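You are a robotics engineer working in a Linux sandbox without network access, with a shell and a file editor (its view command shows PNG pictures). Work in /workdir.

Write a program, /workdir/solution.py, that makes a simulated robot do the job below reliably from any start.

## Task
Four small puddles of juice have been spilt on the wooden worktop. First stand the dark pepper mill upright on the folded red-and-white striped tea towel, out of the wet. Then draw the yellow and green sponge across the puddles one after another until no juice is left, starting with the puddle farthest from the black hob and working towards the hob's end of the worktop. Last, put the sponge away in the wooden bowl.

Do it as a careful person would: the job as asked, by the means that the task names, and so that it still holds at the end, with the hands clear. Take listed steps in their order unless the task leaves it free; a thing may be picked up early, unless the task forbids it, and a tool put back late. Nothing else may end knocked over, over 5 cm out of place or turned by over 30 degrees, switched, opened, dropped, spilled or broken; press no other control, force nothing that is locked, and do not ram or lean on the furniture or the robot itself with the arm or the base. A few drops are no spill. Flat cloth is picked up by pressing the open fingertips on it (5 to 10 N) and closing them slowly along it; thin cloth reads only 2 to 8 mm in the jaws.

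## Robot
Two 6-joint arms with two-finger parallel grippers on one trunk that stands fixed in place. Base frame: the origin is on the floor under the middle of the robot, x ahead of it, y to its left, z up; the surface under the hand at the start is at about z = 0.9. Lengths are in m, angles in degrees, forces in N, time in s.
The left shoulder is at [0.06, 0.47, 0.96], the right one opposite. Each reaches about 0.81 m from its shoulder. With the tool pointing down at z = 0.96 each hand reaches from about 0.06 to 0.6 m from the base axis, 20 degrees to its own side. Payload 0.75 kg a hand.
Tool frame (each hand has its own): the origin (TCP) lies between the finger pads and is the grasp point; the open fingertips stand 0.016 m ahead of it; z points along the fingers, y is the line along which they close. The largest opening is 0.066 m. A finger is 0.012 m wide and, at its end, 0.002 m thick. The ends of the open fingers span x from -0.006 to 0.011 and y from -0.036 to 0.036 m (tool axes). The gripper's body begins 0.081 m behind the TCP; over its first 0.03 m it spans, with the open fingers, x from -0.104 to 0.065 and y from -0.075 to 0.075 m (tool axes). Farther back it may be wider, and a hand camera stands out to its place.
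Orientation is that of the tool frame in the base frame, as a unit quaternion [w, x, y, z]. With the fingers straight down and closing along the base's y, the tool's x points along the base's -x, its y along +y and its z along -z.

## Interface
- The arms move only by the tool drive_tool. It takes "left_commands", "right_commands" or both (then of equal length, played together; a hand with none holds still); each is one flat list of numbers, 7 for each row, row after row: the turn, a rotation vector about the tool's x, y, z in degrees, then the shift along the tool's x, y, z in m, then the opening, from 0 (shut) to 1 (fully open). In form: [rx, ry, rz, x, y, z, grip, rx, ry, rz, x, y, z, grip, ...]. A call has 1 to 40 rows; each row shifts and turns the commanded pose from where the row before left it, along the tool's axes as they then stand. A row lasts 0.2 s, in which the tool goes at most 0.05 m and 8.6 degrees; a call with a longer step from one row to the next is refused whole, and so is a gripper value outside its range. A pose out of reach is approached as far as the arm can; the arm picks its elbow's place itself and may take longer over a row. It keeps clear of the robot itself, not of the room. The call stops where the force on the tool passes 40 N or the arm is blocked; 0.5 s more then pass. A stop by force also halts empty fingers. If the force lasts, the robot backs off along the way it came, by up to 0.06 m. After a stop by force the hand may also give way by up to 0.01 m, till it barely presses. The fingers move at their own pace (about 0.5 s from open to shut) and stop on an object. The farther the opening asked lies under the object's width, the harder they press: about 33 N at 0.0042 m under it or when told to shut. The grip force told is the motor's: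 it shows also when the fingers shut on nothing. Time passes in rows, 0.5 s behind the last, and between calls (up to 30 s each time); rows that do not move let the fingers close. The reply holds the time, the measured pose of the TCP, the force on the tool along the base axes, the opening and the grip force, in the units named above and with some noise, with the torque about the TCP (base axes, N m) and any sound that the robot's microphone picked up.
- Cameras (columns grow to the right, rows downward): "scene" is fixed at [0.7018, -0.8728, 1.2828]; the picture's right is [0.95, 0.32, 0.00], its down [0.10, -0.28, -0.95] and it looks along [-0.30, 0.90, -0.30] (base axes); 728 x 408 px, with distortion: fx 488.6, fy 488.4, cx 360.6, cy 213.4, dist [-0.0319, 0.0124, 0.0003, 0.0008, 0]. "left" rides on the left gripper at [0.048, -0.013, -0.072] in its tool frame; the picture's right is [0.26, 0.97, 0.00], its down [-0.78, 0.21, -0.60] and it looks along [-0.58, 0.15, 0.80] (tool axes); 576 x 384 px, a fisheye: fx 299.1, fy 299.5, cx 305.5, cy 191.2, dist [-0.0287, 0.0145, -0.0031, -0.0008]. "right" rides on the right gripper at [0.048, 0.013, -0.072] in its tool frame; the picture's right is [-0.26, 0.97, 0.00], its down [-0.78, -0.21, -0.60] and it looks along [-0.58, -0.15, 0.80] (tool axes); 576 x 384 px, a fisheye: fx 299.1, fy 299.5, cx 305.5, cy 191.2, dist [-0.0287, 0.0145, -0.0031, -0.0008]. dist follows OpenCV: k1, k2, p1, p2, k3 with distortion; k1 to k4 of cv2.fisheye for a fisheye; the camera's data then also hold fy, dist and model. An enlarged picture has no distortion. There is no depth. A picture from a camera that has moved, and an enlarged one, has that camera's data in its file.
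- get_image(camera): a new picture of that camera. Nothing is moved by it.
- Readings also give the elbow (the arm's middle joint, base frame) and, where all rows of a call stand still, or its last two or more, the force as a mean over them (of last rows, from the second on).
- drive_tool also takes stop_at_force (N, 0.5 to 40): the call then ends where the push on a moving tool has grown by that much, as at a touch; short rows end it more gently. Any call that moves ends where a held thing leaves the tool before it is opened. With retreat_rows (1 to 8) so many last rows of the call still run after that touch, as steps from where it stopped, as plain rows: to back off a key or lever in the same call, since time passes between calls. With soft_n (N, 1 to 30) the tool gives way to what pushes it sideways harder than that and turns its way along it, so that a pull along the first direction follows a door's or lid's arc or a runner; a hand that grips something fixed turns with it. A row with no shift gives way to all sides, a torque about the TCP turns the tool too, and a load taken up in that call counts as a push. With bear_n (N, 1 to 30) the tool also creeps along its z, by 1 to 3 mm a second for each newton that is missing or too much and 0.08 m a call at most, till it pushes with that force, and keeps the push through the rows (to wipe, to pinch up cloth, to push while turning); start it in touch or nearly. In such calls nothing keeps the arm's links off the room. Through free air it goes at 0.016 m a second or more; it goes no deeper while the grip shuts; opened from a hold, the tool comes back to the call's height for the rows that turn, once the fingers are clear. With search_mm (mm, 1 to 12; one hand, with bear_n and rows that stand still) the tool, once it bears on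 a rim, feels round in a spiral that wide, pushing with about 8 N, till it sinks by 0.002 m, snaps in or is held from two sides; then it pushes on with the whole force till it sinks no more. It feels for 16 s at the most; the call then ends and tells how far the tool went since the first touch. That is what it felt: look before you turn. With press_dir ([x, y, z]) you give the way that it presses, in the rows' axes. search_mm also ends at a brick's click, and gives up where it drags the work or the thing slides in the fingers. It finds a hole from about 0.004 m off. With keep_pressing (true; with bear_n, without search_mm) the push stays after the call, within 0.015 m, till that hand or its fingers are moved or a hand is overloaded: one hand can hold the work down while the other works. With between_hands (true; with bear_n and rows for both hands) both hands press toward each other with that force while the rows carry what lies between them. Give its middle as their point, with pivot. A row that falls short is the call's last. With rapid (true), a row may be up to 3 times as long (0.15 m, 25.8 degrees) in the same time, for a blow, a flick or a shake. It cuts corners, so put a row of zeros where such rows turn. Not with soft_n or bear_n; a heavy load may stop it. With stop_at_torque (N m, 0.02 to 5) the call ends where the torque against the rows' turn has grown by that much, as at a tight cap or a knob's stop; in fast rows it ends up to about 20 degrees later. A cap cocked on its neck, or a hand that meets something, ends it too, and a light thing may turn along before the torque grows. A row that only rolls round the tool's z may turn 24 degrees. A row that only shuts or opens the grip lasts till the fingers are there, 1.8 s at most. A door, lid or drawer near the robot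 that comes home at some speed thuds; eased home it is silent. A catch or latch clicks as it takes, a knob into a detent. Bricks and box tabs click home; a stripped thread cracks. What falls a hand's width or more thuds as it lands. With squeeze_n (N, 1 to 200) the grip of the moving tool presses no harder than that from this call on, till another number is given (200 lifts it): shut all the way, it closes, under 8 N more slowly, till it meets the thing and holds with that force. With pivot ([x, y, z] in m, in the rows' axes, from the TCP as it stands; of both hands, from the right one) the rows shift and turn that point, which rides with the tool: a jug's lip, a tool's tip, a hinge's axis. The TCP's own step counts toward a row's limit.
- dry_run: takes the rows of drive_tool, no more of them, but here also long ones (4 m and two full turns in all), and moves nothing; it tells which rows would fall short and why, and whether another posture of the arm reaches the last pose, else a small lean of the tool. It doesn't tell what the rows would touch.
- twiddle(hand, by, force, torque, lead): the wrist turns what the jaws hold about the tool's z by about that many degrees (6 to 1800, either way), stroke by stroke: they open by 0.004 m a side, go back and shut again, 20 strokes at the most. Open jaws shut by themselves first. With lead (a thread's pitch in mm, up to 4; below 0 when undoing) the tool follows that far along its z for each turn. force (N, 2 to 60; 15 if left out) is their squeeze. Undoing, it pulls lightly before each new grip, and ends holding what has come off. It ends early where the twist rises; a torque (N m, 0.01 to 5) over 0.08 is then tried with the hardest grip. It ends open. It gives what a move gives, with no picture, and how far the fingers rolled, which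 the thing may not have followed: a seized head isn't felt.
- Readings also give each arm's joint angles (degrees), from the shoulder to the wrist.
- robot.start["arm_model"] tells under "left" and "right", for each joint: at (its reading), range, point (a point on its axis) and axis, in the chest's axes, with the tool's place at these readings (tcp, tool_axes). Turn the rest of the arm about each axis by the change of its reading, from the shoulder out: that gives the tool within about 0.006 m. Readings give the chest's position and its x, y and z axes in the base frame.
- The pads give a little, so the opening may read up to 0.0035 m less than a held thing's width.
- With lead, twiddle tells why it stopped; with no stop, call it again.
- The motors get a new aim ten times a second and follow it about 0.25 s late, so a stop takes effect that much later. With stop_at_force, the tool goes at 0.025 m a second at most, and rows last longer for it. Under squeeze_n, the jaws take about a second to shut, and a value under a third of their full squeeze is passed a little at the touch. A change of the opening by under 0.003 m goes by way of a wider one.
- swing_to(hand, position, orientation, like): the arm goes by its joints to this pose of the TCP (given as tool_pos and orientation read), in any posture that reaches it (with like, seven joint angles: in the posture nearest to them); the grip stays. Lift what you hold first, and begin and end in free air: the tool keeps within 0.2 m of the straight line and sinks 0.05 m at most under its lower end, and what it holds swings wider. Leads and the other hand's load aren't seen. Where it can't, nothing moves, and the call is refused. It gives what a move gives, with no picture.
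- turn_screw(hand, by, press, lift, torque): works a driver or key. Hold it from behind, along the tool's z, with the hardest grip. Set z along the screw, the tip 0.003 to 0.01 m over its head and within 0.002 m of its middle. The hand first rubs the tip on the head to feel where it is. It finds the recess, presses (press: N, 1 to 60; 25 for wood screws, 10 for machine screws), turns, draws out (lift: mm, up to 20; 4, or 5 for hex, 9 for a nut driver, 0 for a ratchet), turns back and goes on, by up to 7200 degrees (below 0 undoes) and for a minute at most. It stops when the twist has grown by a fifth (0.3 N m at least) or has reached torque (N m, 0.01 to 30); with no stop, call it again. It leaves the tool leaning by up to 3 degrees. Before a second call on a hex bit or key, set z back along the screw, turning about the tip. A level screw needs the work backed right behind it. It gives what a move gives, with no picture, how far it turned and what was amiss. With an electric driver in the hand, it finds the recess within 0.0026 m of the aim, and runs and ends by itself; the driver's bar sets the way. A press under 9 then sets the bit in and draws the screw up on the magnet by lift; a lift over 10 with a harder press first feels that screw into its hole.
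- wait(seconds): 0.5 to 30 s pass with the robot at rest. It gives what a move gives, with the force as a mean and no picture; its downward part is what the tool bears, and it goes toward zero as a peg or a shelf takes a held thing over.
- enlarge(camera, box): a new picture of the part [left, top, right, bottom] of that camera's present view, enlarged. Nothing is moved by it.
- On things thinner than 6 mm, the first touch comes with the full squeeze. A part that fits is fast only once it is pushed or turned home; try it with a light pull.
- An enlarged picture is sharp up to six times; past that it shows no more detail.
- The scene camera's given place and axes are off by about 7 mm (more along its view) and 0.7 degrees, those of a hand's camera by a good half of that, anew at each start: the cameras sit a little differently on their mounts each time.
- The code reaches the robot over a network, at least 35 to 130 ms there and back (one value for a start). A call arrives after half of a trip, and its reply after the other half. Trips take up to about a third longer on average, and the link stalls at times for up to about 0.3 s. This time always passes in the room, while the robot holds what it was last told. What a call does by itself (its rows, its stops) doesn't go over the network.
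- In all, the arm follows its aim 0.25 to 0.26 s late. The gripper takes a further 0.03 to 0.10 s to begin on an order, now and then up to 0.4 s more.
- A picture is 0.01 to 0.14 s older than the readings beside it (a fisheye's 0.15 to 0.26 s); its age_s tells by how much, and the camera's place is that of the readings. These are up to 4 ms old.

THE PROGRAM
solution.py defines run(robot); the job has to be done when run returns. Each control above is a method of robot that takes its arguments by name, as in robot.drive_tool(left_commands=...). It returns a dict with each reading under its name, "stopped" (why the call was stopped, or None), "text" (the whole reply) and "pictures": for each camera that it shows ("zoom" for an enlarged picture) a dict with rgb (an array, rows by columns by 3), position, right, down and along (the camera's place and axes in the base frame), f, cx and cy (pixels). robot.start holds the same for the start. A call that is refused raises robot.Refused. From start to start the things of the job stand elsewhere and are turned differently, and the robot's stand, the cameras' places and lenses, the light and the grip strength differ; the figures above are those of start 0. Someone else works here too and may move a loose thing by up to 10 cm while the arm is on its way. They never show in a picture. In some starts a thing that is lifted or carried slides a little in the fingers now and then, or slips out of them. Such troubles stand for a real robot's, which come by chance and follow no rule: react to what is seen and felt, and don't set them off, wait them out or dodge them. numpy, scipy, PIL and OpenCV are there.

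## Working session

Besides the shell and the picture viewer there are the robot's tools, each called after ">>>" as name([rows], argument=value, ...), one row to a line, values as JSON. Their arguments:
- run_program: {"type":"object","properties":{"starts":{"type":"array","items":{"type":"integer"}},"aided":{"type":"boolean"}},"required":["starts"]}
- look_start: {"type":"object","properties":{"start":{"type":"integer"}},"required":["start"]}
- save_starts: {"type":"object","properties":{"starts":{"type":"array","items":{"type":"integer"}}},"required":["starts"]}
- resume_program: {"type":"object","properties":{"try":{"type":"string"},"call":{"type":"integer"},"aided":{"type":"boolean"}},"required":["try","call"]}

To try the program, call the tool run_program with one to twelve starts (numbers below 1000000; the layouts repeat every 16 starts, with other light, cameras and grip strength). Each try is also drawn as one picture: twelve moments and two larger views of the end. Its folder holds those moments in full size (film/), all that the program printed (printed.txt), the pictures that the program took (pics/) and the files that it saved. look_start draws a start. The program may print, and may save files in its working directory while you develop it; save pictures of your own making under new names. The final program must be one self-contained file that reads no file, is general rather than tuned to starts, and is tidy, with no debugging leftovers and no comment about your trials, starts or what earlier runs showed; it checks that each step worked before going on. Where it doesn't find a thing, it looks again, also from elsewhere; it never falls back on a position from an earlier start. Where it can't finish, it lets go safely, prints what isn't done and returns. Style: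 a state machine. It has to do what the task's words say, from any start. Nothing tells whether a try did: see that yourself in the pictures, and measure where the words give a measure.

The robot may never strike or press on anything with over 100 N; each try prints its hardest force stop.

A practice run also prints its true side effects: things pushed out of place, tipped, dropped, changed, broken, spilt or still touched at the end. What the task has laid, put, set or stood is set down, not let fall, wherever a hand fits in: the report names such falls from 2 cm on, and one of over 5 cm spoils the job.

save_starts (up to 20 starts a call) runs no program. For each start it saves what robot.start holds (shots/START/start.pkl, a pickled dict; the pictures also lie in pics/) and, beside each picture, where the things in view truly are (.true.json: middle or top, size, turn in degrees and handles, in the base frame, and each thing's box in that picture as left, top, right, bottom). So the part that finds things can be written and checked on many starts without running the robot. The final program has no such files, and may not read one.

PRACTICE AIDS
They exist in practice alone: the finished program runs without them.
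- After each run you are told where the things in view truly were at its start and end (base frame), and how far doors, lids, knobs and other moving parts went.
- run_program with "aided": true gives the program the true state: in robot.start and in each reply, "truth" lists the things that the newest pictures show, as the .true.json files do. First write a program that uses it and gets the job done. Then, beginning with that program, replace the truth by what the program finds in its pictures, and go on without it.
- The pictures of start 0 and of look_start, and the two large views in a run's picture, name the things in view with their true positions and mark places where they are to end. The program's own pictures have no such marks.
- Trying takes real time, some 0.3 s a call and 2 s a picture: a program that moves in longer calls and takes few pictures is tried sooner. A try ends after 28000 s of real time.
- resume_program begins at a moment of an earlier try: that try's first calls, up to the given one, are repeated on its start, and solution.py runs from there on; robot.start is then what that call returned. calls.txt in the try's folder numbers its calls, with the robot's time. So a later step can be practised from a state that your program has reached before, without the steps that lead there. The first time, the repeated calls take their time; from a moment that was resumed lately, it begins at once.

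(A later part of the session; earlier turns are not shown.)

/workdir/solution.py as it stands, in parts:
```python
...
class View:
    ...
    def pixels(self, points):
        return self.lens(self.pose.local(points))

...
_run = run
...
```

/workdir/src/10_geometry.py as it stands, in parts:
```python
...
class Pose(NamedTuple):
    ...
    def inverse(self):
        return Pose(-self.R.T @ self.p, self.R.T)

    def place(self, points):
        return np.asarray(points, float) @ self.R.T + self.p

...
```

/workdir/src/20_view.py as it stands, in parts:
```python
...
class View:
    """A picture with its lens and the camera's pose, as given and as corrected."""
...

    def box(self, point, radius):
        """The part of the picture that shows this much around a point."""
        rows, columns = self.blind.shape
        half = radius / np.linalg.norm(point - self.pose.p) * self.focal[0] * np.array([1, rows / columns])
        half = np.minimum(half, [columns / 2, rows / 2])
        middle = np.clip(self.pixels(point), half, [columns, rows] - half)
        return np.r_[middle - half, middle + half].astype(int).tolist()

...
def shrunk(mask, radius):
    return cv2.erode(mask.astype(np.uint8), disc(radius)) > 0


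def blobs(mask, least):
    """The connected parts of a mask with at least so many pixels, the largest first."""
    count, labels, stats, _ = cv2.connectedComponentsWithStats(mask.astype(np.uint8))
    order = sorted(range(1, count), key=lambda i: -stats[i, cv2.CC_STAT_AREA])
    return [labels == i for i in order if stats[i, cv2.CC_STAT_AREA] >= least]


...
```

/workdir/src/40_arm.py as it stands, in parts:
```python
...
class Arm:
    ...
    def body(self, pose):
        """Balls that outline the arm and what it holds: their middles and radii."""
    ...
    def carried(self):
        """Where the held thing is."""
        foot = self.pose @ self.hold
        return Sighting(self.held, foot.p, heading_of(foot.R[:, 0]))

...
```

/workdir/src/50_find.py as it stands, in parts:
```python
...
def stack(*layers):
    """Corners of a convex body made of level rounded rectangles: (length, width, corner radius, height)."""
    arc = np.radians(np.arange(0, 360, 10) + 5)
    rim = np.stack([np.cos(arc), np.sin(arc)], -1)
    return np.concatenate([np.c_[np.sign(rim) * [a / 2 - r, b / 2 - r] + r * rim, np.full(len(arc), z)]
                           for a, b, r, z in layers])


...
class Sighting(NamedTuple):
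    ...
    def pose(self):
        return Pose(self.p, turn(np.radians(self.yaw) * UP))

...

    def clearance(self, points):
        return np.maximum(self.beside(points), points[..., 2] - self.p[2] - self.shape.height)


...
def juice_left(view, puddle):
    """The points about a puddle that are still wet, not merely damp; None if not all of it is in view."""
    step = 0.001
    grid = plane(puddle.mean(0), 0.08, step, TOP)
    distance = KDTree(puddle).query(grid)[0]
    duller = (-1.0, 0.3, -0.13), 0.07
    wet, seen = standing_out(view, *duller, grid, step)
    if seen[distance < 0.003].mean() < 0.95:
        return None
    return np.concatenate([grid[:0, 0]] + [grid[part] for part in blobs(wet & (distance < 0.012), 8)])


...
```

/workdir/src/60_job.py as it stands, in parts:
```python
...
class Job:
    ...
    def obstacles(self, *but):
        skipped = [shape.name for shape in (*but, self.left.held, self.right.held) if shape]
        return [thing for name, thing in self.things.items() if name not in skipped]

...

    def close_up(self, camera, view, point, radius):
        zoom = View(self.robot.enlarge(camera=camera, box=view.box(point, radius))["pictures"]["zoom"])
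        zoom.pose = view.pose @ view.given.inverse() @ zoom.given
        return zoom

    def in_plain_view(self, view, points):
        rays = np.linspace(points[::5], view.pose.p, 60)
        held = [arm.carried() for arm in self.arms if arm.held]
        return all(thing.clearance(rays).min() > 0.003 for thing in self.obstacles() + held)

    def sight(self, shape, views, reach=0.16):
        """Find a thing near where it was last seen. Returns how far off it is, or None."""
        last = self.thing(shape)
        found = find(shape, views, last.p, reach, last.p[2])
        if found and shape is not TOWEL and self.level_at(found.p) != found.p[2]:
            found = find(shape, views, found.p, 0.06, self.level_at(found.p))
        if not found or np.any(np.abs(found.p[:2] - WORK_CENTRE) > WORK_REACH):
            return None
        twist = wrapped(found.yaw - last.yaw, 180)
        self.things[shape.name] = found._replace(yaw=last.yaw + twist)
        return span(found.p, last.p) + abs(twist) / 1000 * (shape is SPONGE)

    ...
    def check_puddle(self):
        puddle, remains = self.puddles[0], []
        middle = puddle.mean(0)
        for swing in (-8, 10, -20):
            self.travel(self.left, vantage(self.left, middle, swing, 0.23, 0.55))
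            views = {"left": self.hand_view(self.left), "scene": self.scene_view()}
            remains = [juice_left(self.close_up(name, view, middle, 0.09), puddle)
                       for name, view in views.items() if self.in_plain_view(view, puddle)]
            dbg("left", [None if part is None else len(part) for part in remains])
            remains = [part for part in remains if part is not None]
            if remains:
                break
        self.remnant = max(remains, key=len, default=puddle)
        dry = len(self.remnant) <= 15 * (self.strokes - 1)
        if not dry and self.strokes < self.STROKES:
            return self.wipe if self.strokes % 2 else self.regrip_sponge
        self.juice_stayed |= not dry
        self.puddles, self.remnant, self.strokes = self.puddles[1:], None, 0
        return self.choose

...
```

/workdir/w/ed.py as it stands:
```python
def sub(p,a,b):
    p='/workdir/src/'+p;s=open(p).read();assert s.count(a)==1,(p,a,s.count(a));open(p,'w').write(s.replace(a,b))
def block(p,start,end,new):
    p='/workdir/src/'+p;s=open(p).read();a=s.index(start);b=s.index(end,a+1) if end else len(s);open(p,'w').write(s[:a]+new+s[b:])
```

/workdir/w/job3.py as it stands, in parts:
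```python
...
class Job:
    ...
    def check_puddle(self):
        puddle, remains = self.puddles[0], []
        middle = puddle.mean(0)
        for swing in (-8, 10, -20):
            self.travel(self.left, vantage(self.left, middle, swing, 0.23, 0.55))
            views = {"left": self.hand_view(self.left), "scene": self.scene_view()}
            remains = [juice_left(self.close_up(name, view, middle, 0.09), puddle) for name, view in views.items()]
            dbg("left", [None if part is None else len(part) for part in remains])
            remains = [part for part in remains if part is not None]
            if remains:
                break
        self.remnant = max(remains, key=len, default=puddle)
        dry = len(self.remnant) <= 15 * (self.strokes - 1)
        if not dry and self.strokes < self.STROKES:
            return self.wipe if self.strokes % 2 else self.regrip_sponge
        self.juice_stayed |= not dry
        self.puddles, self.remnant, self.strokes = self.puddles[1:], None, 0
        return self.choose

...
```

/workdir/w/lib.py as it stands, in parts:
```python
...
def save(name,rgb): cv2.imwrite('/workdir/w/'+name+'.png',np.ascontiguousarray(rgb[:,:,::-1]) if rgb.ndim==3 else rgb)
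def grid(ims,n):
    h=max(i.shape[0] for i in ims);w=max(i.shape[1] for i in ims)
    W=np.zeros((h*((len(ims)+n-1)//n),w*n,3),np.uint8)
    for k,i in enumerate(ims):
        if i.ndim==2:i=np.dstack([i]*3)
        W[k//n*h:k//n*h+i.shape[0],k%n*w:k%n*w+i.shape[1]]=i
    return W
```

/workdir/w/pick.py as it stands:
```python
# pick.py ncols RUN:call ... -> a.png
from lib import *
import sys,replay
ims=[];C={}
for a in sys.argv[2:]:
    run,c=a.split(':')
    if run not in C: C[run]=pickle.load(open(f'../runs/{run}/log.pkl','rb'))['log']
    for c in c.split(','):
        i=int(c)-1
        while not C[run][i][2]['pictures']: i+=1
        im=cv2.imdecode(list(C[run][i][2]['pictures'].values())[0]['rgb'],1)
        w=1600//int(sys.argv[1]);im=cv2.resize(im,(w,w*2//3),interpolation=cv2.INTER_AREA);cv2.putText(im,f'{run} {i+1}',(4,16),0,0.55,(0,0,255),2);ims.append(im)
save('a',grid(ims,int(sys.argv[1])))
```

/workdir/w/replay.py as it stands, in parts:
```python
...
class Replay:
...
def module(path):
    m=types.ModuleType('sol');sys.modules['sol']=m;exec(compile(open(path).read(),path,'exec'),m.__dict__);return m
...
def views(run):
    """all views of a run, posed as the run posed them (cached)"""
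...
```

>>> run_program(starts=[200,201,202,203,204,205,206,207])

```text
start 200: the program ran to its end; ended at 305 s after 158 calls; force stops 0; side effects: none; picture: runs/021_start200/film.png
truly, at the start (base frame, m): pepper mill middle [0.582, 0.122, 0.937], turned -40.0 degrees; folded tea towel middle [0.401, 0.2, 0.908], turned 118.0 degrees; sponge middle [0.622, -0.183, 0.916]; wooden bowl middle [0.575, -0.37, 0.931], turned -173.0 degrees; head of the pepper mill middle [0.582, 0.122, 1.004], turned to 0.0 degrees (shut 0.0, open 360.0)
truly, at the end (base frame, m): pepper mill middle [0.395, 0.196, 0.954], turned -46.0 degrees; folded tea towel middle [0.401, 0.2, 0.908], turned 118.0 degrees; sponge middle [0.571, -0.369, 0.938]; wooden bowl middle [0.575, -0.37, 0.931], turned -173.0 degrees; head of the pepper mill middle [0.395, 0.196, 1.021], turned to -0.0 degrees (shut 0.0, open 360.0); kitchen scale tare button middle [0.534, -0.675, 0.919], slid to -0.0 (shut 0.0, open 0.002)
truly, parts that move: head of the pepper mill turns from 0 (shut) to 360 (open) degrees: 0 at the start, 0 to 0 on the way, -0 at the end; kitchen scale tare button slides from 0 (shut) to 2 (open) mm: -0 at the start, -0 to -0 on the way, -0 at the end; right double base unit door turns from 0 (shut) to 108 (open) degrees: 0 at the start, 0 to 0 on the way, 0 at the end
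Done.

start 201: the program ran to its end; ended at 470 s after 239 calls; force stops 0; side effects: none; picture: runs/021_start201/film.png
truly, at the start (base frame, m): pepper mill middle [0.582, 0.122, 0.937], turned -40.0 degrees; folded tea towel middle [0.409, 0.296, 0.908], turned 23.0 degrees; sponge middle [0.563, -0.11, 0.916]; wooden bowl middle [0.471, -0.399, 0.931], turned -3.0 degrees
truly, at the end (base frame, m): pepper mill middle [0.413, 0.294, 0.954], turned -39.0 degrees; folded tea towel middle [0.409, 0.296, 0.908], turned 23.0 degrees; sponge middle [0.462, -0.389, 0.942]; wooden bowl middle [0.471, -0.399, 0.931], turned -3.0 degrees; head of the pepper mill middle [0.412, 0.294, 1.021], turned to -0.7 degrees (shut 0.0, open 360.0); kitchen scale tare button middle [0.534, -0.675, 0.919], slid to -0.0 (shut 0.0, open 0.002)
truly, parts that move: head of the pepper mill turns from 0 (shut) to 360 (open) degrees: 0 at the start, -0.7 to 0 on the way, -0.7 at the end; kitchen scale tare button slides from 0 (shut) to 2 (open) mm: -0 at the start, -0 to -0 on the way, -0 at the end; right double base unit door turns from 0 (shut) to 108 (open) degrees: 0 at the start, 0 to 0 on the way, 0 at the end
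Done.

start 202: the program ran to its end; ended at 331 s after 168 calls; force stops 0; side effects: none; picture: runs/021_start202/film.png
truly, at the start (base frame, m): pepper mill middle [0.582, 0.222, 0.937], turned -40.0 degrees; folded tea towel middle [0.335, 0.4, 0.908], turned -99.0 degrees; sponge middle [0.541, -0.086, 0.916]; wooden bowl middle [0.489, -0.314, 0.931], turned 101.0 degrees
truly, at the end (base frame, m): pepper mill middle [0.342, 0.399, 0.954], turned -28.0 degrees; folded tea towel middle [0.335, 0.4, 0.908], turned -99.0 degrees; sponge middle [0.485, -0.316, 0.938]; wooden bowl middle [0.489, -0.314, 0.931], turned 101.0 degrees; head of the pepper mill middle [0.342, 0.399, 1.021], turned to -0.0 degrees (shut 0.0, open 360.0); kitchen scale tare button middle [0.534, -0.575, 0.919], slid to -0.0 (shut 0.0, open 0.002); ramekin middle [0.57, -0.71, 0.923], turned -90.0 degrees; kitchen scale middle [0.62, -0.52, 0.909], turned -90.0 degrees
truly, parts that move: head of the pepper mill turns from 0 (shut) to 360 (open) degrees: 0 at the start, 0 to 0 on the way, -0 at the end; kitchen scale tare button slides from 0 (shut) to 2 (open) mm: -0 at the start, -0 to -0 on the way, -0 at the end; right double base unit door turns from 0 (shut) to 108 (open) degrees: 0 at the start, 0 to 0 on the way, 0 at the end
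Done.

start 203: the program ran to its end; ended at 319 s after 166 calls; force stops 0; side effects: none; picture: runs/021_start203/film.png
truly, at the start (base frame, m): pepper mill middle [0.582, 0.272, 0.937], turned -40.0 degrees; folded tea towel middle [0.357, 0.408, 0.908], turned -158.0 degrees; sponge middle [0.618, 0.003, 0.916]; wooden bowl middle [0.584, -0.244, 0.931], turned -89.0 degrees
truly, at the end (base frame, m): pepper mill middle [0.349, 0.401, 0.954], turned -32.0 degrees; folded tea towel middle [0.357, 0.408, 0.908], turned -158.0 degrees; sponge middle [0.582, -0.246, 0.937]; wooden bowl middle [0.584, -0.244, 0.931], turned -89.0 degrees; head of the pepper mill middle [0.349, 0.401, 1.021], turned to 0.0 degrees (shut 0.0, open 360.0); top of the pepper mill middle [0.349, 0.401, 0.989], turned -32.0 degrees; kitchen scale tare button middle [0.534, -0.525, 0.919], slid to -0.0 (shut 0.0, open 0.002); ramekin middle [0.57, -0.66, 0.923], turned -90.0 degrees; kitchen scale middle [0.62, -0.47, 0.909], turned -90.0 degrees
truly, parts that move: head of the pepper mill turns from 0 (shut) to 360 (open) degrees: 0 at the start, 0 to 0 on the way, 0 at the end; kitchen scale tare button slides from 0 (shut) to 2 (open) mm: -0 at the start, -0 to -0 on the way, -0 at the end; right double base unit door turns from 0 (shut) to 108 (open) degrees: 0 at the start, 0 to 0 on the way, 0 at the end
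Done.

start 204: the program ran to its end; ended at 630 s after 321 calls; force stops 0; side effects: none; picture: runs/021_start204/film.png
truly, at the start (base frame, m): pepper mill middle [0.582, 0.222, 0.937], turned -40.0 degrees; folded tea towel middle [0.38, 0.301, 0.908], turned 75.0 degrees; sponge middle [0.63, 0.003, 0.916]; wooden bowl middle [0.564, -0.306, 0.931], turned -41.0 degrees
truly, at the end (base frame, m): pepper mill middle [0.387, 0.301, 0.954], turned -41.0 degrees; folded tea towel middle [0.38, 0.301, 0.908], turned 75.0 degrees; sponge middle [0.563, -0.308, 0.937]; wooden bowl middle [0.566, -0.306, 0.931], turned -41.0 degrees; head of the pepper mill middle [0.387, 0.301, 1.021], turned to 0.0 degrees (shut 0.0, open 360.0); kitchen scale tare button middle [0.534, -0.575, 0.919], slid to -0.0 (shut 0.0, open 0.002); ramekin middle [0.57, -0.71, 0.923], turned -90.0 degrees; kitchen scale middle [0.62, -0.52, 0.909], turned -90.0 degrees
truly, parts that move: head of the pepper mill turns from 0 (shut) to 360 (open) degrees: 0 at the start, 0 to 0 on the way, 0 at the end; kitchen scale tare button slides from 0 (shut) to 2 (open) mm: -0 at the start, -0 to -0 on the way, -0 at the end; right double base unit door turns from 0 (shut) to 108 (open) degrees: 0 at the start, 0 to 0 on the way, 0 at the end
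grip_sponge: a finger caught on the sponge's edge
Not done: not all juice is wiped up.

start 205: the program ran to its end; ended at 529 s after 230 calls; force stops 0; side effects: none; picture: runs/021_start205/film.png
truly, at the start (base frame, m): pepper mill middle [0.632, 0.272, 0.937], turned -40.0 degrees; folded tea towel middle [0.385, 0.37, 0.908], turned -49.0 degrees; sponge middle [0.617, 0.036, 0.916]; wooden bowl middle [0.635, -0.222, 0.931], turned -81.0 degrees
truly, at the end (base frame, m): pepper mill middle [0.381, 0.37, 0.954], turned -38.0 degrees; folded tea towel middle [0.385, 0.37, 0.908], turned -49.0 degrees; sponge middle [0.625, -0.228, 0.942]; wooden bowl middle [0.635, -0.222, 0.931], turned -81.0 degrees; head of the pepper mill middle [0.381, 0.37, 1.021], turned to 0.0 degrees (shut 0.0, open 360.0); kitchen scale tare button middle [0.584, -0.525, 0.919], slid to -0.0 (shut 0.0, open 0.002)
truly, parts that move: kitchen scale tare button slides from 0 (shut) to 2 (open) mm: -0 at the start, -0 to -0 on the way, -0 at the end; head of the pepper mill turns from 0 (shut) to 360 (open) degrees: 0 at the start, 0 to 0 on the way, 0 at the end; right double base unit door turns from 0 (shut) to 108 (open) degrees: 0 at the start, 0 to 0 on the way, 0 at the end
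Done.

start 206: the program ran to its end; ended at 299 s after 163 calls; force stops 0; side effects: none; picture: runs/021_start206/film.png
truly, at the start (base frame, m): pepper mill middle [0.582, 0.122, 0.937], turned -40.0 degrees; folded tea towel middle [0.369, 0.316, 0.908], turned -127.0 degrees; sponge middle [0.592, -0.08, 0.916]; wooden bowl middle [0.576, -0.303, 0.931], turned -13.0 degrees; head of the pepper mill middle [0.582, 0.122, 1.004], turned to 0.0 degrees (shut 0.0, open 360.0)
truly, at the end (base frame, m): pepper mill middle [0.373, 0.316, 0.954], turned -34.0 degrees; folded tea towel middle [0.369, 0.316, 0.908], turned -127.0 degrees; sponge middle [0.577, -0.309, 0.939]; wooden bowl middle [0.576, -0.303, 0.931], turned -13.0 degrees; head of the pepper mill middle [0.373, 0.316, 1.021], turned to 0.0 degrees (shut 0.0, open 360.0); kitchen scale tare button middle [0.534, -0.675, 0.919], slid to -0.0 (shut 0.0, open 0.002)
truly, parts that move: head of the pepper mill turns from 0 (shut) to 360 (open) degrees: 0 at the start, 0 to 0 on the way, 0 at the end; kitchen scale tare button slides from 0 (shut) to 2 (open) mm: -0 at the start, -0 to -0 on the way, -0 at the end; right double base unit door turns from 0 (shut) to 108 (open) degrees: 0 at the start, 0 to 0 on the way, 0 at the end
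Done.

start 207: the program ran to its end; ended at 304 s after 161 calls; force stops 0; side effects: none; picture: runs/021_start207/film.png
truly, at the start (base frame, m): pepper mill middle [0.582, 0.122, 0.937], turned -40.0 degrees; folded tea towel middle [0.395, 0.262, 0.908], turned 123.0 degrees; sponge middle [0.571, -0.17, 0.916]; wooden bowl middle [0.485, -0.428, 0.931], turned 175.0 degrees; head of the pepper mill middle [0.582, 0.122, 1.004], turned to 0.0 degrees (shut 0.0, open 360.0)
truly, at the end (base frame, m): pepper mill middle [0.395, 0.26, 0.954], turned -39.0 degrees; folded tea towel middle [0.395, 0.262, 0.908], turned 123.0 degrees; sponge middle [0.486, -0.431, 0.937]; wooden bowl middle [0.485, -0.428, 0.931], turned 175.0 degrees; head of the pepper mill middle [0.395, 0.26, 1.021], turned to 0.0 degrees (shut 0.0, open 360.0); kitchen scale tare button middle [0.534, -0.675, 0.919], slid to -0.0 (shut 0.0, open 0.002)
truly, parts that move: head of the pepper mill turns from 0 (shut) to 360 (open) degrees: 0 at the start, 0 to 0 on the way, 0 at the end; kitchen scale tare button slides from 0 (shut) to 2 (open) mm: -0 at the start, -0 to -0 on the way, -0 at the end; right double base unit door turns from 0 (shut) to 108 (open) degrees: 0 at the start, 0 to 0 on the way, 0 at the end
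Done.
```

```bash
cd /workdir; w/brief.sh 021
```

```text
#### 021_start200: Done.|
2:SURVEY mill.77 towel.58 s.98 bowl.81 27:A_MILL mill.66 30:GRIP_MILL mill.99 dz-1.0 took0.0567/33.4 38:CARRY_MILL towel.67 62:PLACE_MILL 73:CHECK_MILL towel.36 mill.76 76:A_SP plan0.497r s.86 79:GRIP_SP s.86 dz0.28 took0.0504/5.2 W[0,0] W[0,0] W[0,0] W[0,0] 133:STOW_SP bowl.89 bowl.84 ov0.983 149:CHECK_SP bowl.58 green6336 153:INSPECT towel.45 mill.82 157:FINISH cpu113.2
#### 021_start201: Done.|
2:SURVEY mill.72 towel.54 s.9 bowl.87 27:A_MILL mill.64 30:GRIP_MILL mill.97 dz-1.3 took0.0564/33.4 37:CARRY_MILL towel.55 63:PLACE_MILL 75:CHECK_MILL towel.35 mill.67 78:A_SP plan1.570r s.91 81:SHOVE_SP s.98 s.98 91:A_SP plan0.529r s.94 93:GRIP_SP s.92 dz-1.0 took0.0497/5.4 W[0,33] W[0,0] W[0,0] W[0,0] W[0,24] W[0,26] 167:REGRIP_SP ov0.659 ov0.682 ov0.960 187:A_SP plan0.413r s.95 190:GRIP_SP s.95 dz-0.2 took0.0499/6.4 W[0,26] 211:STOW_SP bowl.91 bowl.95 ov0.662 ov0.889 230:CHECK_SP bowl.53 green4684 234:INSPECT towel.32 mill.7 238:FINISH cpu145.3
#### 021_start202: Done.|
2:SURVEY mill.72 towel.58 s.96 bowl.86 27:A_MILL mill.7 30:GRIP_MILL mill.99 dz0.62 took0.0552/33.2 36:CARRY_MILL towel.7 66:PLACE_MILL 78:CHECK_MILL towel.49 mill.69 81:A_SP plan0.530r s.96 84:GRIP_SP s.95 dz-1.2 took0.0509/5.4 W[0,0] W[0,None] W[0,0] W[0] 141:STOW_SP bowl.91 bowl.92 ov0.975 158:CHECK_SP bowl.73 green7184 162:INSPECT towel.52 mill.75 166:FINISH cpu109.7
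#### 021_start203: Done.|
2:SURVEY mill.69 towel.57 s.87 bowl.75 27:A_MILL mill.65 30:GRIP_MILL mill.86 dz0.94 took0.0557/24.5 36:CARRY_MILL towel.62 64:PLACE_MILL 76:CHECK_MILL towel.4 mill.66 79:A_SP plan0.657r s.97 82:GRIP_SP s.99 dz0.66 took0.0426/6.8 W[0,0] W[0,0] W[0,0] W[0,0] 138:STOW_SP bowl.85 bowl.77 ov0.985 156:CHECK_SP bowl.69 green7328 160:INSPECT towel.37 mill.63 164:FINISH cpu111.1
#### 021_start204: grip_sponge: a finger caught on the sponge's edge|Not done: not all juice is wiped up.|
2:SURVEY mill.78 towel.46 s.94 bowl.82 27:A_MILL mill.69 30:GRIP_MILL mill.94 dz-0.5 took0.0552/31.0 36:CARRY_MILL towel.66 60:PLACE_MILL 73:CHECK_MILL towel.43 mill.76 76:A_SP plan2.773r s.97 79:SHOVE_SP sq1.0 s.99 89:A_SP plan0.974r sq1.0 91:GRIP_SP s.99 dz2.61 ov0.966 !a finger caught on the s's  103:RECOVER 104:A_SP plan0.949r sq1.0 106:GRIP_SP s.99 dz6.43 ov0.967 !a finger caught on the s's  118:RECOVER 119:A_SP plan1.076r s.97 121:SHOVE_SP sq1.0 s.97 131:A_SP plan0.451r s.97 133:GRIP_SP sq1.0 dz0.73 took0.0495/5.9 W[0,161] W[0,116] 164:REGRIP_SP ov0.946 173:A_SP plan0.454r s.97 176:GRIP_SP s.98 dz-0.3 took0.0501/5.9 W[0,123] W[0,128] 207:REGRIP_SP ov0.948 216:A_SP plan0.518r sq1.0 219:GRIP_SP s.99 dz-0.7 took0.05/5.9 W[0,216] W[0,82] W[0,0] W[0,26] W[0,None] W[0,0] 293:STOW_SP bowl.86 bowl.78 ov0.980 311:CHECK_SP bowl.73 green7212 315:INSPECT towel.37 mill.73 319:FINISH cpu190.6
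#### 021_start205: Done.|
2:SURVEY mill.48 towel.39 s.41 bowl.79 27:A_MILL mill.42 30:GRIP_MILL mill.78 dz-1.1 took0.0557/32.8 36:CARRY_MILL towel.51 64:PLACE_MILL 76:CHECK_MILL towel.31 mill.47 79:A_SP plan1.083l s.14 s.29 85:A_SP plan1.066l s.23 87:SHOVE_SP s.17 s.37 93:A_SP plan1.116l s.19 s.27 98:A_SP plan1.056l s.21 s.4 103:A_SP plan1.14l s.52 105:SHOVE_SP s.17 s.29 111:A_SP plan1.042l s.16 s.27 116:A_SP plan1.064l s.41 118:SHOVE_SP s.16 s.27 124:A_SP plan1.066l s.42 126:SHOVE_SP s.3 s.12 s.34 139:A_SP plan0.499r s.9 142:GRIP_SP s.86 dz1.14 took0.0475/5.1 W[0] W[0] W[0] W[0] 192:STOW_SP bowl.82 bowl.9 ov0.366 ov0.366 ov0.927 220:CHECK_SP bowl.61 green3840 225:INSPECT towel.28 mill.3 229:FINISH cpu241.2
#### 021_start206: Done.|
2:SURVEY mill.63 towel.55 s.75 bowl.76 27:A_MILL mill.57 30:GRIP_MILL mill.95 dz-0.9 took0.0564/21.6 37:CARRY_MILL towel.65 67:PLACE_MILL 79:CHECK_MILL towel.45 mill.59 82:A_SP plan0.206r s.89 85:GRIP_SP s.84 dz-0.2 took0.0454/7.5 W[0,0] W[0,0] W[0] W[0] 137:STOW_SP bowl.67 bowl.83 ov0.955 153:CHECK_SP bowl.44 green9672 157:INSPECT towel.49 mill.6 161:FINISH cpu110.2
#### 021_start207: Done.|
2:SURVEY mill.69 towel.6 s.85 bowl.82 27:A_MILL mill.67 30:GRIP_MILL mill.98 dz-1.3 took0.0567/32.9 36:CARRY_MILL towel.67 62:PLACE_MILL 74:CHECK_MILL towel.42 mill.72 77:A_SP plan0.0r s.96 80:GRIP_SP s.91 dz0.06 took0.0493/5.8 W[0,0] W[0,0] W[0,0] W[0,0] 134:STOW_SP bowl.87 bowl.9 ov0.983 151:CHECK_SP bowl.73 green7504 155:INSPECT towel.45 mill.69 159:FINISH cpu114.3
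```

```bash
cd /workdir/w; grep -n "left \[" ../runs/021_start204/notes.txt | tr '\n' ' '; grep -n "left \[" ../runs/021_start201/notes.txt | tr '\n' ' '; grep puddles ../runs/021_start204/notes.txt ../runs/021_start201/notes.txt; cat zooms.py
```

```text
100:[154] left [0, 161] 104:[164] left [0, 116] 119:[197] left [0, 123] 123:[207] left [0, 128] 138:[240] left [0, 216] 143:[251] left [0, 82] 147:[261] left [0, 0] 152:[272] left [0, 26] 156:[282] left [0, None] 161:[293] left [0, 0] 75:[114] left [0, 33] 79:[124] left [0, 0] 84:[135] left [0, 0] 89:[146] left [0, 0] 94:[157] left [0, 24] 98:[167] left [0, 26] 115:[211] left [0, 26] ../runs/021_start204/notes.txt:[27] puddles [(np.float64(1.0), [0.422, -0.053], 1880), (np.float64(1.0), [0.42, 0.035], 1684), (np.float64(1.0), [0.419, 0.124], 1636), (np.float64(0.99), [0.42, -0.144], 1596)]
../runs/021_start201/notes.txt:[27] puddles [(np.float64(1.0), [0.42, -0.158], 1812), (np.float64(1.0), [0.418, -0.07], 1612), (np.float64(1.0), [0.418, 0.02], 1584), (np.float64(0.98), [0.417, -0.25], 1428)]
from lib import *
import replay,sys
run=sys.argv[1];n=int(sys.argv[2]) if len(sys.argv)>2 else 99
D=pickle.load(open(f'/workdir/runs/{run}/log.pkl','rb'));ims=[]
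for i,(name,k,r) in enumerate(D['log']):
    if name=='enlarge':
        im=cv2.imdecode(r['pictures']['zoom']['rgb'],1);h,w=im.shape[:2]
        im=cv2.resize(im,(420,320),interpolation=cv2.INTER_AREA);cv2.putText(im,f'{i+1} {k["camera"]} {w}x{h}',(3,16),0,0.55,(0,0,255),2);ims.append(im)
save('a',grid(ims[:n],4))
```

```bash
cd /workdir/w; python3 pick.py 3 021_start204:153,154,240,251,272,152 021_start201:114,157,156
```

```text
(no output)
```

View /workdir/w/a.png

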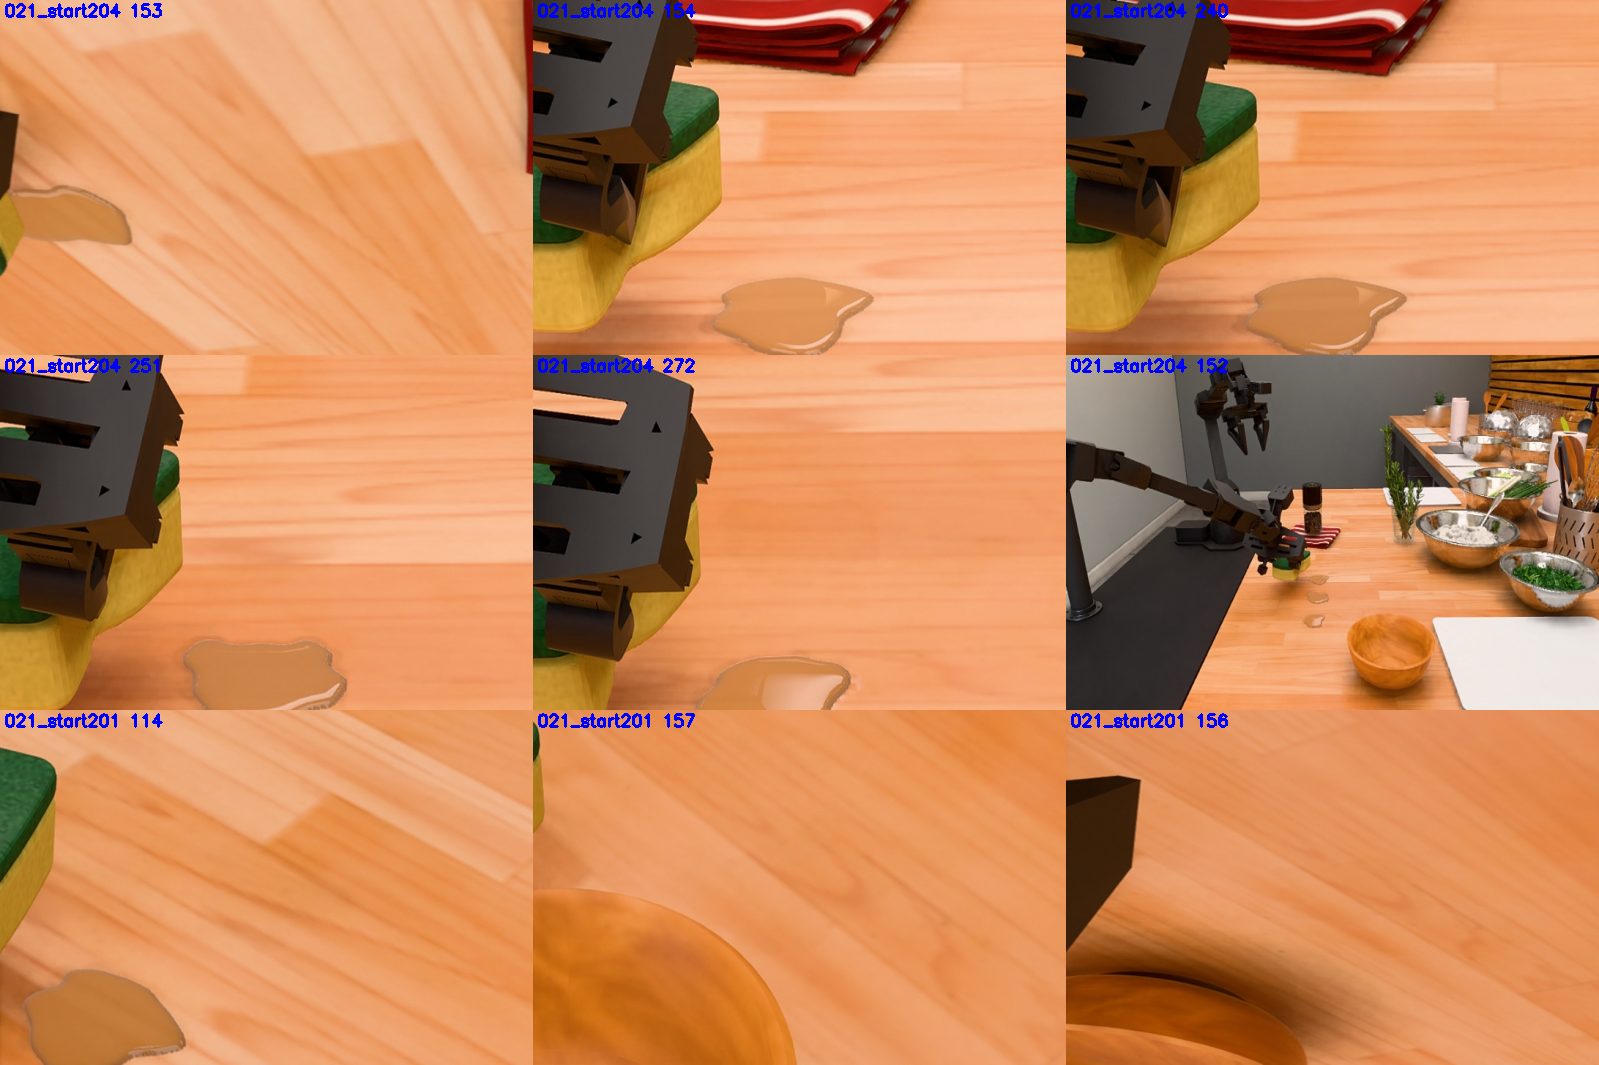

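```bash
cd /workdir/w; ls; cat > t_wet.py <<'E'
import replay,sys,pickle,cv2,numpy as np
from lib import save,grid
run=sys.argv[1]
m=replay.module(f'/workdir/runs/{run}/solution.py');r=replay.Replay(run);m._LOG=r.log
orig=m.juice_left;ims=[]
def spy(view,puddle):
    out=orig(view,puddle)
    if out is not None and len(out):
        im=view.rgb.copy()
        for u,v in view.pixels(puddle[::3]).astype(int): cv2.circle(im,(int(u),int(v)),1,(0,0,255),-1)
        for u,v in view.pixels(out).astype(int): cv2.circle(im,(int(u),int(v)),1,(255,0,255),-1)
        ims.append(cv2.resize(im,(533,355)));save('a',grid(ims,3))
        if len(ims)>=int(sys.argv[2]): raise replay.Done
    return out
m.juice_left=spy
try: m._run(r)
except replay.Done as e: print('done',e)
E
(python3 t_wet.py 021_start204 6; cp a.png b.png; python3 t_wet.py 021_start201 2; python3 -c "
import cv2,numpy as np
a,b=cv2.imread('a.png'),cv2.imread('b.png');w=min(a.shape[1],b.shape[1]);cv2.imwrite('b.png',np.vstack([b[:,:w],a[:,:w]]))") & (python3 replay.py 021_start205); wait
```

```text
a.png
b.png
brief.sh
build.sh
calls.py
common.py
dev_tail.py
ed.py
fr.py
fr2.py
h0.png
h1.png
job.py
job1.py
job2.py
job3.py
job_e.py
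job_survey.py
juice.pkl
juice2.pkl
kin.py
lib.py
m0.png
m1.png
m2.png
m3.png
milltruth.pkl
pick.py
poses0.pkl
poses1.pkl
poses4.pkl
poses5.pkl
r1.txt
r4.txt
r5.txt
reg.py
replay.py
sheet.py
t.py
t_b.py
t_d.py
t_drop.py
t_e.py
t_find.py
t_g.py
t_g2.py
t_h.py
t_h2.py
t_j.py
t_j2.py
t_k.py
t_m.py
t_m2.py
t_m3.py
t_o.py
t_y.py
tips.py
tips2.py
track.py
zooms.py
grip_sponge: a finger caught on the sponge's edge
done 
Done.
done 
```

View /workdir/w/b.png

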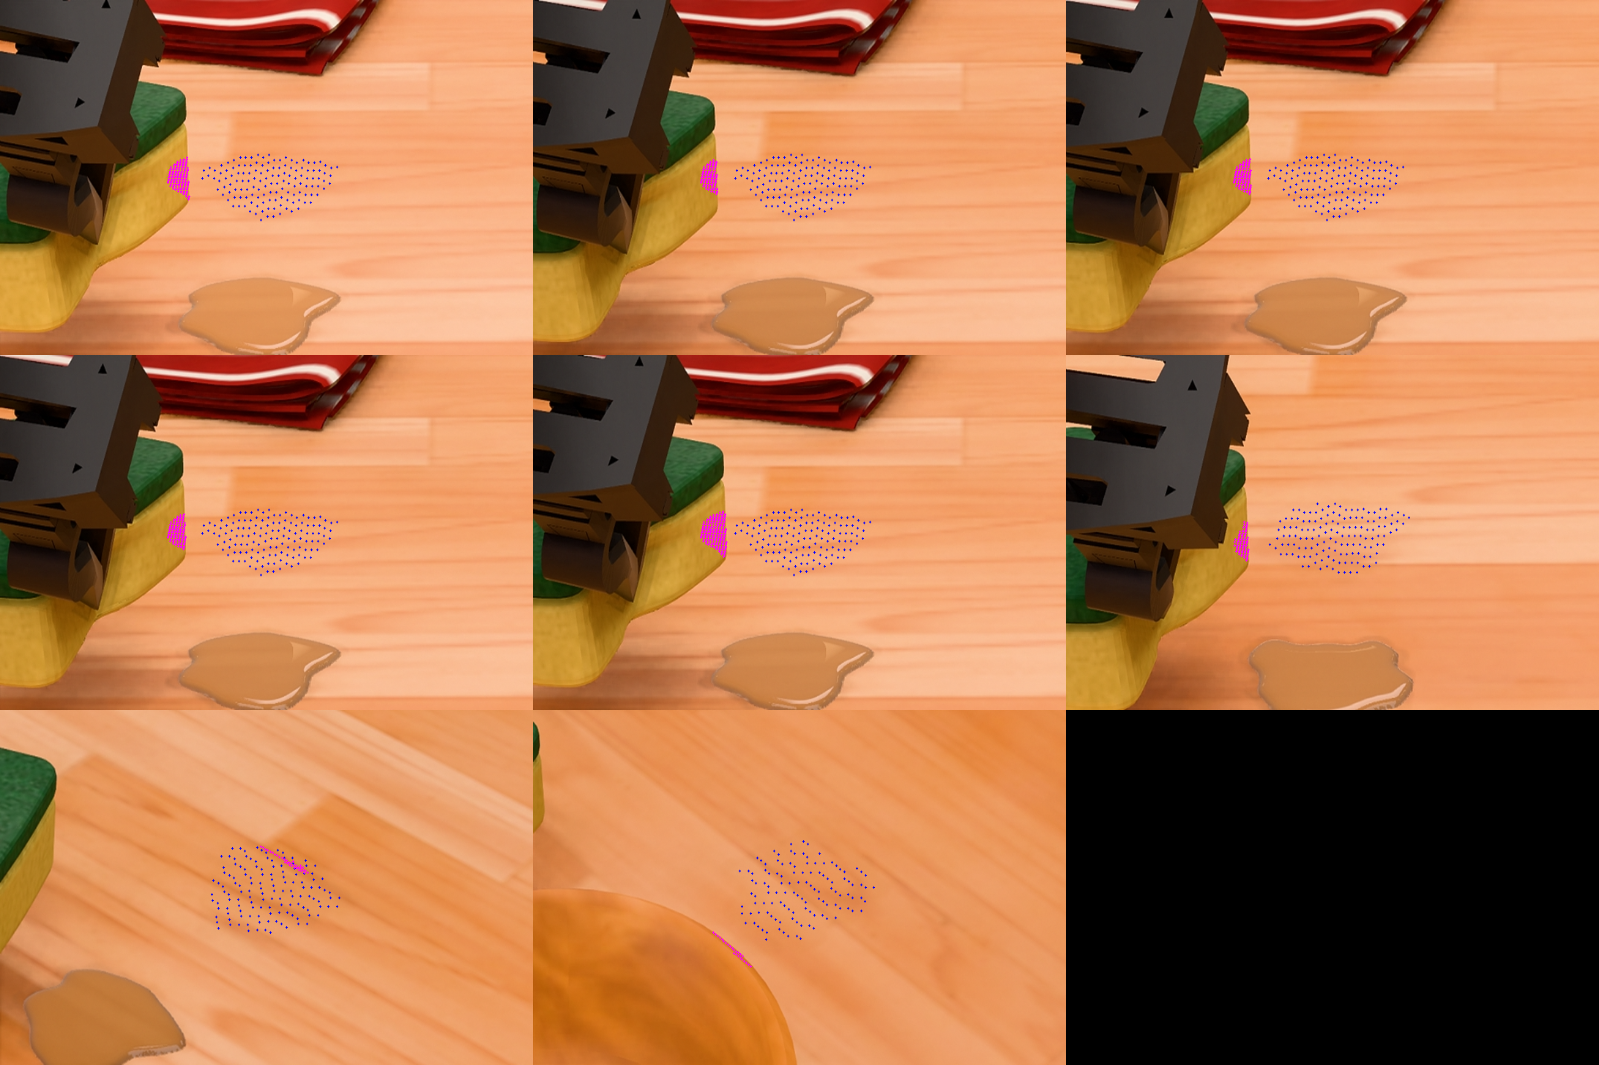

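```bash
cd /workdir/w; cat > /tmp/p.py <<'E'
from ed import *
sub('20_view.py','''    def box(self''','''    def cover(self, corners):
        """Disregard what lies behind this convex body."""
        pixels = self.pixels(corners)
        pixels = pixels[pixels[:, 0] > -1e3].astype(np.int32)
        if len(pixels) > 2:
            self.blind = cv2.fillConvexPoly(self.blind.astype(np.uint8), cv2.convexHull(pixels), 1) > 0

    def box(self''')
sub('50_find.py','''    def clearance(self, points):''','''    def envelope(self, margin):
        length, width, radius, height = self.shape.size
        return self.pose.place(stack(*[(length + 2 * margin, width + 2 * margin, radius + margin, z)
                                       for z in (0.0, height + margin)]))

    def clearance(self, points):''')
sub('50_find.py','''    return np.concatenate([grid[:0, 0]] + [grid[part] for part in blobs(wet & (distance < 0.012), 8)])''',
'''    parts = blobs(wet & (distance < 0.012), 8)
    return np.concatenate([grid[:0, 0]] + [grid[part] for part in parts if shrunk(part, 1).any()])''')
block('60_job.py','    def close_up','    def sight','''    def close_up(self, camera, view, point, radius):
        """An enlarged picture of the worktop about a point, without the things in front of it."""
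        zoom = View(self.robot.enlarge(camera=camera, box=view.box(point, radius))["pictures"]["zoom"])
        zoom.pose = view.pose @ view.given.inverse() @ zoom.given
        for thing in self.obstacles() + [arm.carried() for arm in self.arms if arm.held]:
            zoom.cover(thing.envelope(0.006))
        return zoom

''')
sub('60_job.py','''            remains = [juice_left(self.close_up(name, view, middle, 0.09), puddle)
                       for name, view in views.items() if self.in_plain_view(view, puddle)]
''','''            remains = [juice_left(self.close_up(name, view, middle, 0.09), puddle) for name, view in views.items()]
''')
E
PYTHONPATH=. python3 /tmp/p.py; grep -n "find\|plan" ../runs/021_start205/notes.txt | cut -c1-130 | head -50; python3 pick.py 3 021_start205:3,12,30,81,84,87,89,138,141
```

```text
3:[27] find pepper mill 11 [0.6324 0.2707 0.9   ] 0 0.48
4:[27] find tea towel 11 [0.3798 0.3681 0.9   ] 40 0.39
5:[27] find sponge 11 [0.6124 0.0328 0.9   ] 68 0.41
6:[27] find bowl 11 [ 0.6248 -0.2258  0.9   ] 0 0.79
11:[30] find pepper mill 1 [0.6308 0.27   0.9   ] 0 0.42
13:[32] find pepper mill 1 [0.6307 0.2692 0.9   ] 0 0.78
42:[63] find tea towel 2 [0.3804 0.3673 0.9   ] 42 0.51
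56:[79] find tea towel 3 [0.3799 0.369  0.9   ] 40 0.31
57:[79] find pepper mill 3 [0.3787 0.3699 0.917 ] 0 0.47
60:[79] plan 1.0835 left [0.6071 0.0388 0.944 ] -48.3507 50.0 (array([0.578, 0.04 , 0.944]), -60.28607240401442)
61:[82] find sponge 1 [0.6137 0.0347 0.9   ] 67 0.14
62:[85] find sponge 2 [0.6145 0.0313 0.9   ] 67 0.29
64:[85] plan 1.0665 left [0.6083 0.0362 0.944 ] -38.3419 50.0 (array([0.579, 0.037, 0.944]), -49.83665595581249)
65:[87] find sponge 1 [0.613  0.0345 0.9   ] 66 0.23
67:[89] find sponge 1 [0.6158 0.0336 0.9   ] 67 0.17
68:[93] find sponge 2 [0.6148 0.0328 0.9   ] 68 0.37
70:[93] plan 1.1169 left [0.6085 0.0378 0.944 ] -38.2301 50.0 (array([0.58 , 0.039, 0.944]), -50.225473020763694)
71:[95] find sponge 1 [0.6137 0.0344 0.9   ] 66 0.19
72:[98] find sponge 2 [0.6146 0.0315 0.9   ] 66 0.27
74:[98] plan 1.0567 left [0.6083 0.0364 0.944 ] -38.3278 50.0 (array([0.579, 0.038, 0.944]), -49.60686337319758)
75:[100] find sponge 1 [0.6132 0.0345 0.9   ] 66 0.21
76:[103] find sponge 2 [0.6155 0.0341 0.9   ] 68 0.4
78:[103] plan 1.14 left [0.6092 0.039  0.944 ] -38.1163 50.0 (array([0.58 , 0.04 , 0.944]), -50.11639150878823)
79:[105] find sponge 1 [0.613  0.0347 0.9   ] 68 0.52
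81:[107] find sponge 1 [0.6157 0.0337 0.9   ] 67 0.17
82:[111] find sponge 2 [0.6143 0.0314 0.9   ] 66 0.29
84:[111] plan 1.0429 left [0.6081 0.0364 0.944 ] -38.3456 50.0 (array([0.579, 0.037, 0.944]), -49.453881477330874)
85:[113] find sponge 1 [0.6134 0.0345 0.9   ] 65 0.16
86:[116] find sponge 2 [0.6142 0.0312 0.9   ] 67 0.27
88:[116] plan 1.0649 left [0.6079 0.0362 0.944 ] -38.3638 50.0 (array([0.579, 0.037, 0.944]), -49.92035665635145)
89:[118] find sponge 1 [0.6133 0.0344 0.9   ] 68 0.41
91:[120] find sponge 1 [0.6163 0.0335 0.9   ] 68 0.16
92:[124] find sponge 2 [0.6141 0.0313 0.9   ] 67 0.27
94:[124] plan 1.0669 left [0.6079 0.0363 0.944 ] -38.359 50.0 (array([0.579, 0.037, 0.944]), -49.93909893119099)
95:[126] find sponge 1 [0.6132 0.0345 0.9   ] 68 0.42
97:[128] find sponge 1 [0.6133 0.0346 0.9   ] 68 0.3
98:[136] find sponge 1 [0.5891 0.0329 0.9   ] 52 0.12
99:[139] find sponge 2 [0.591  0.0308 0.9   ] 56 0.34
101:[139] plan 0.4998 right [0.5787 0.0125 0.928 ] 56.1247 54.0 None
102:[142] find sponge 1 [0.5877 0.0312 0.9   ] 56 0.9
104:[144] find sponge 1 [0.5864 0.0299 0.9   ] 56 0.86
130:[195] find bowl 2 [ 0.6257 -0.2305  0.9   ] 0 0.82
131:[200] find bowl 2 [ 0.6235 -0.2314  0.9   ] 0 0.9
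138:[224] find bowl 2 [ 0.6266 -0.229   0.9   ] 0 0.61
142:[229] find tea towel 3 [0.3778 0.3682 0.9   ] 40 0.28
143:[229] find pepper mill 3 [0.3787 0.37   0.917 ] 0 0.3
```

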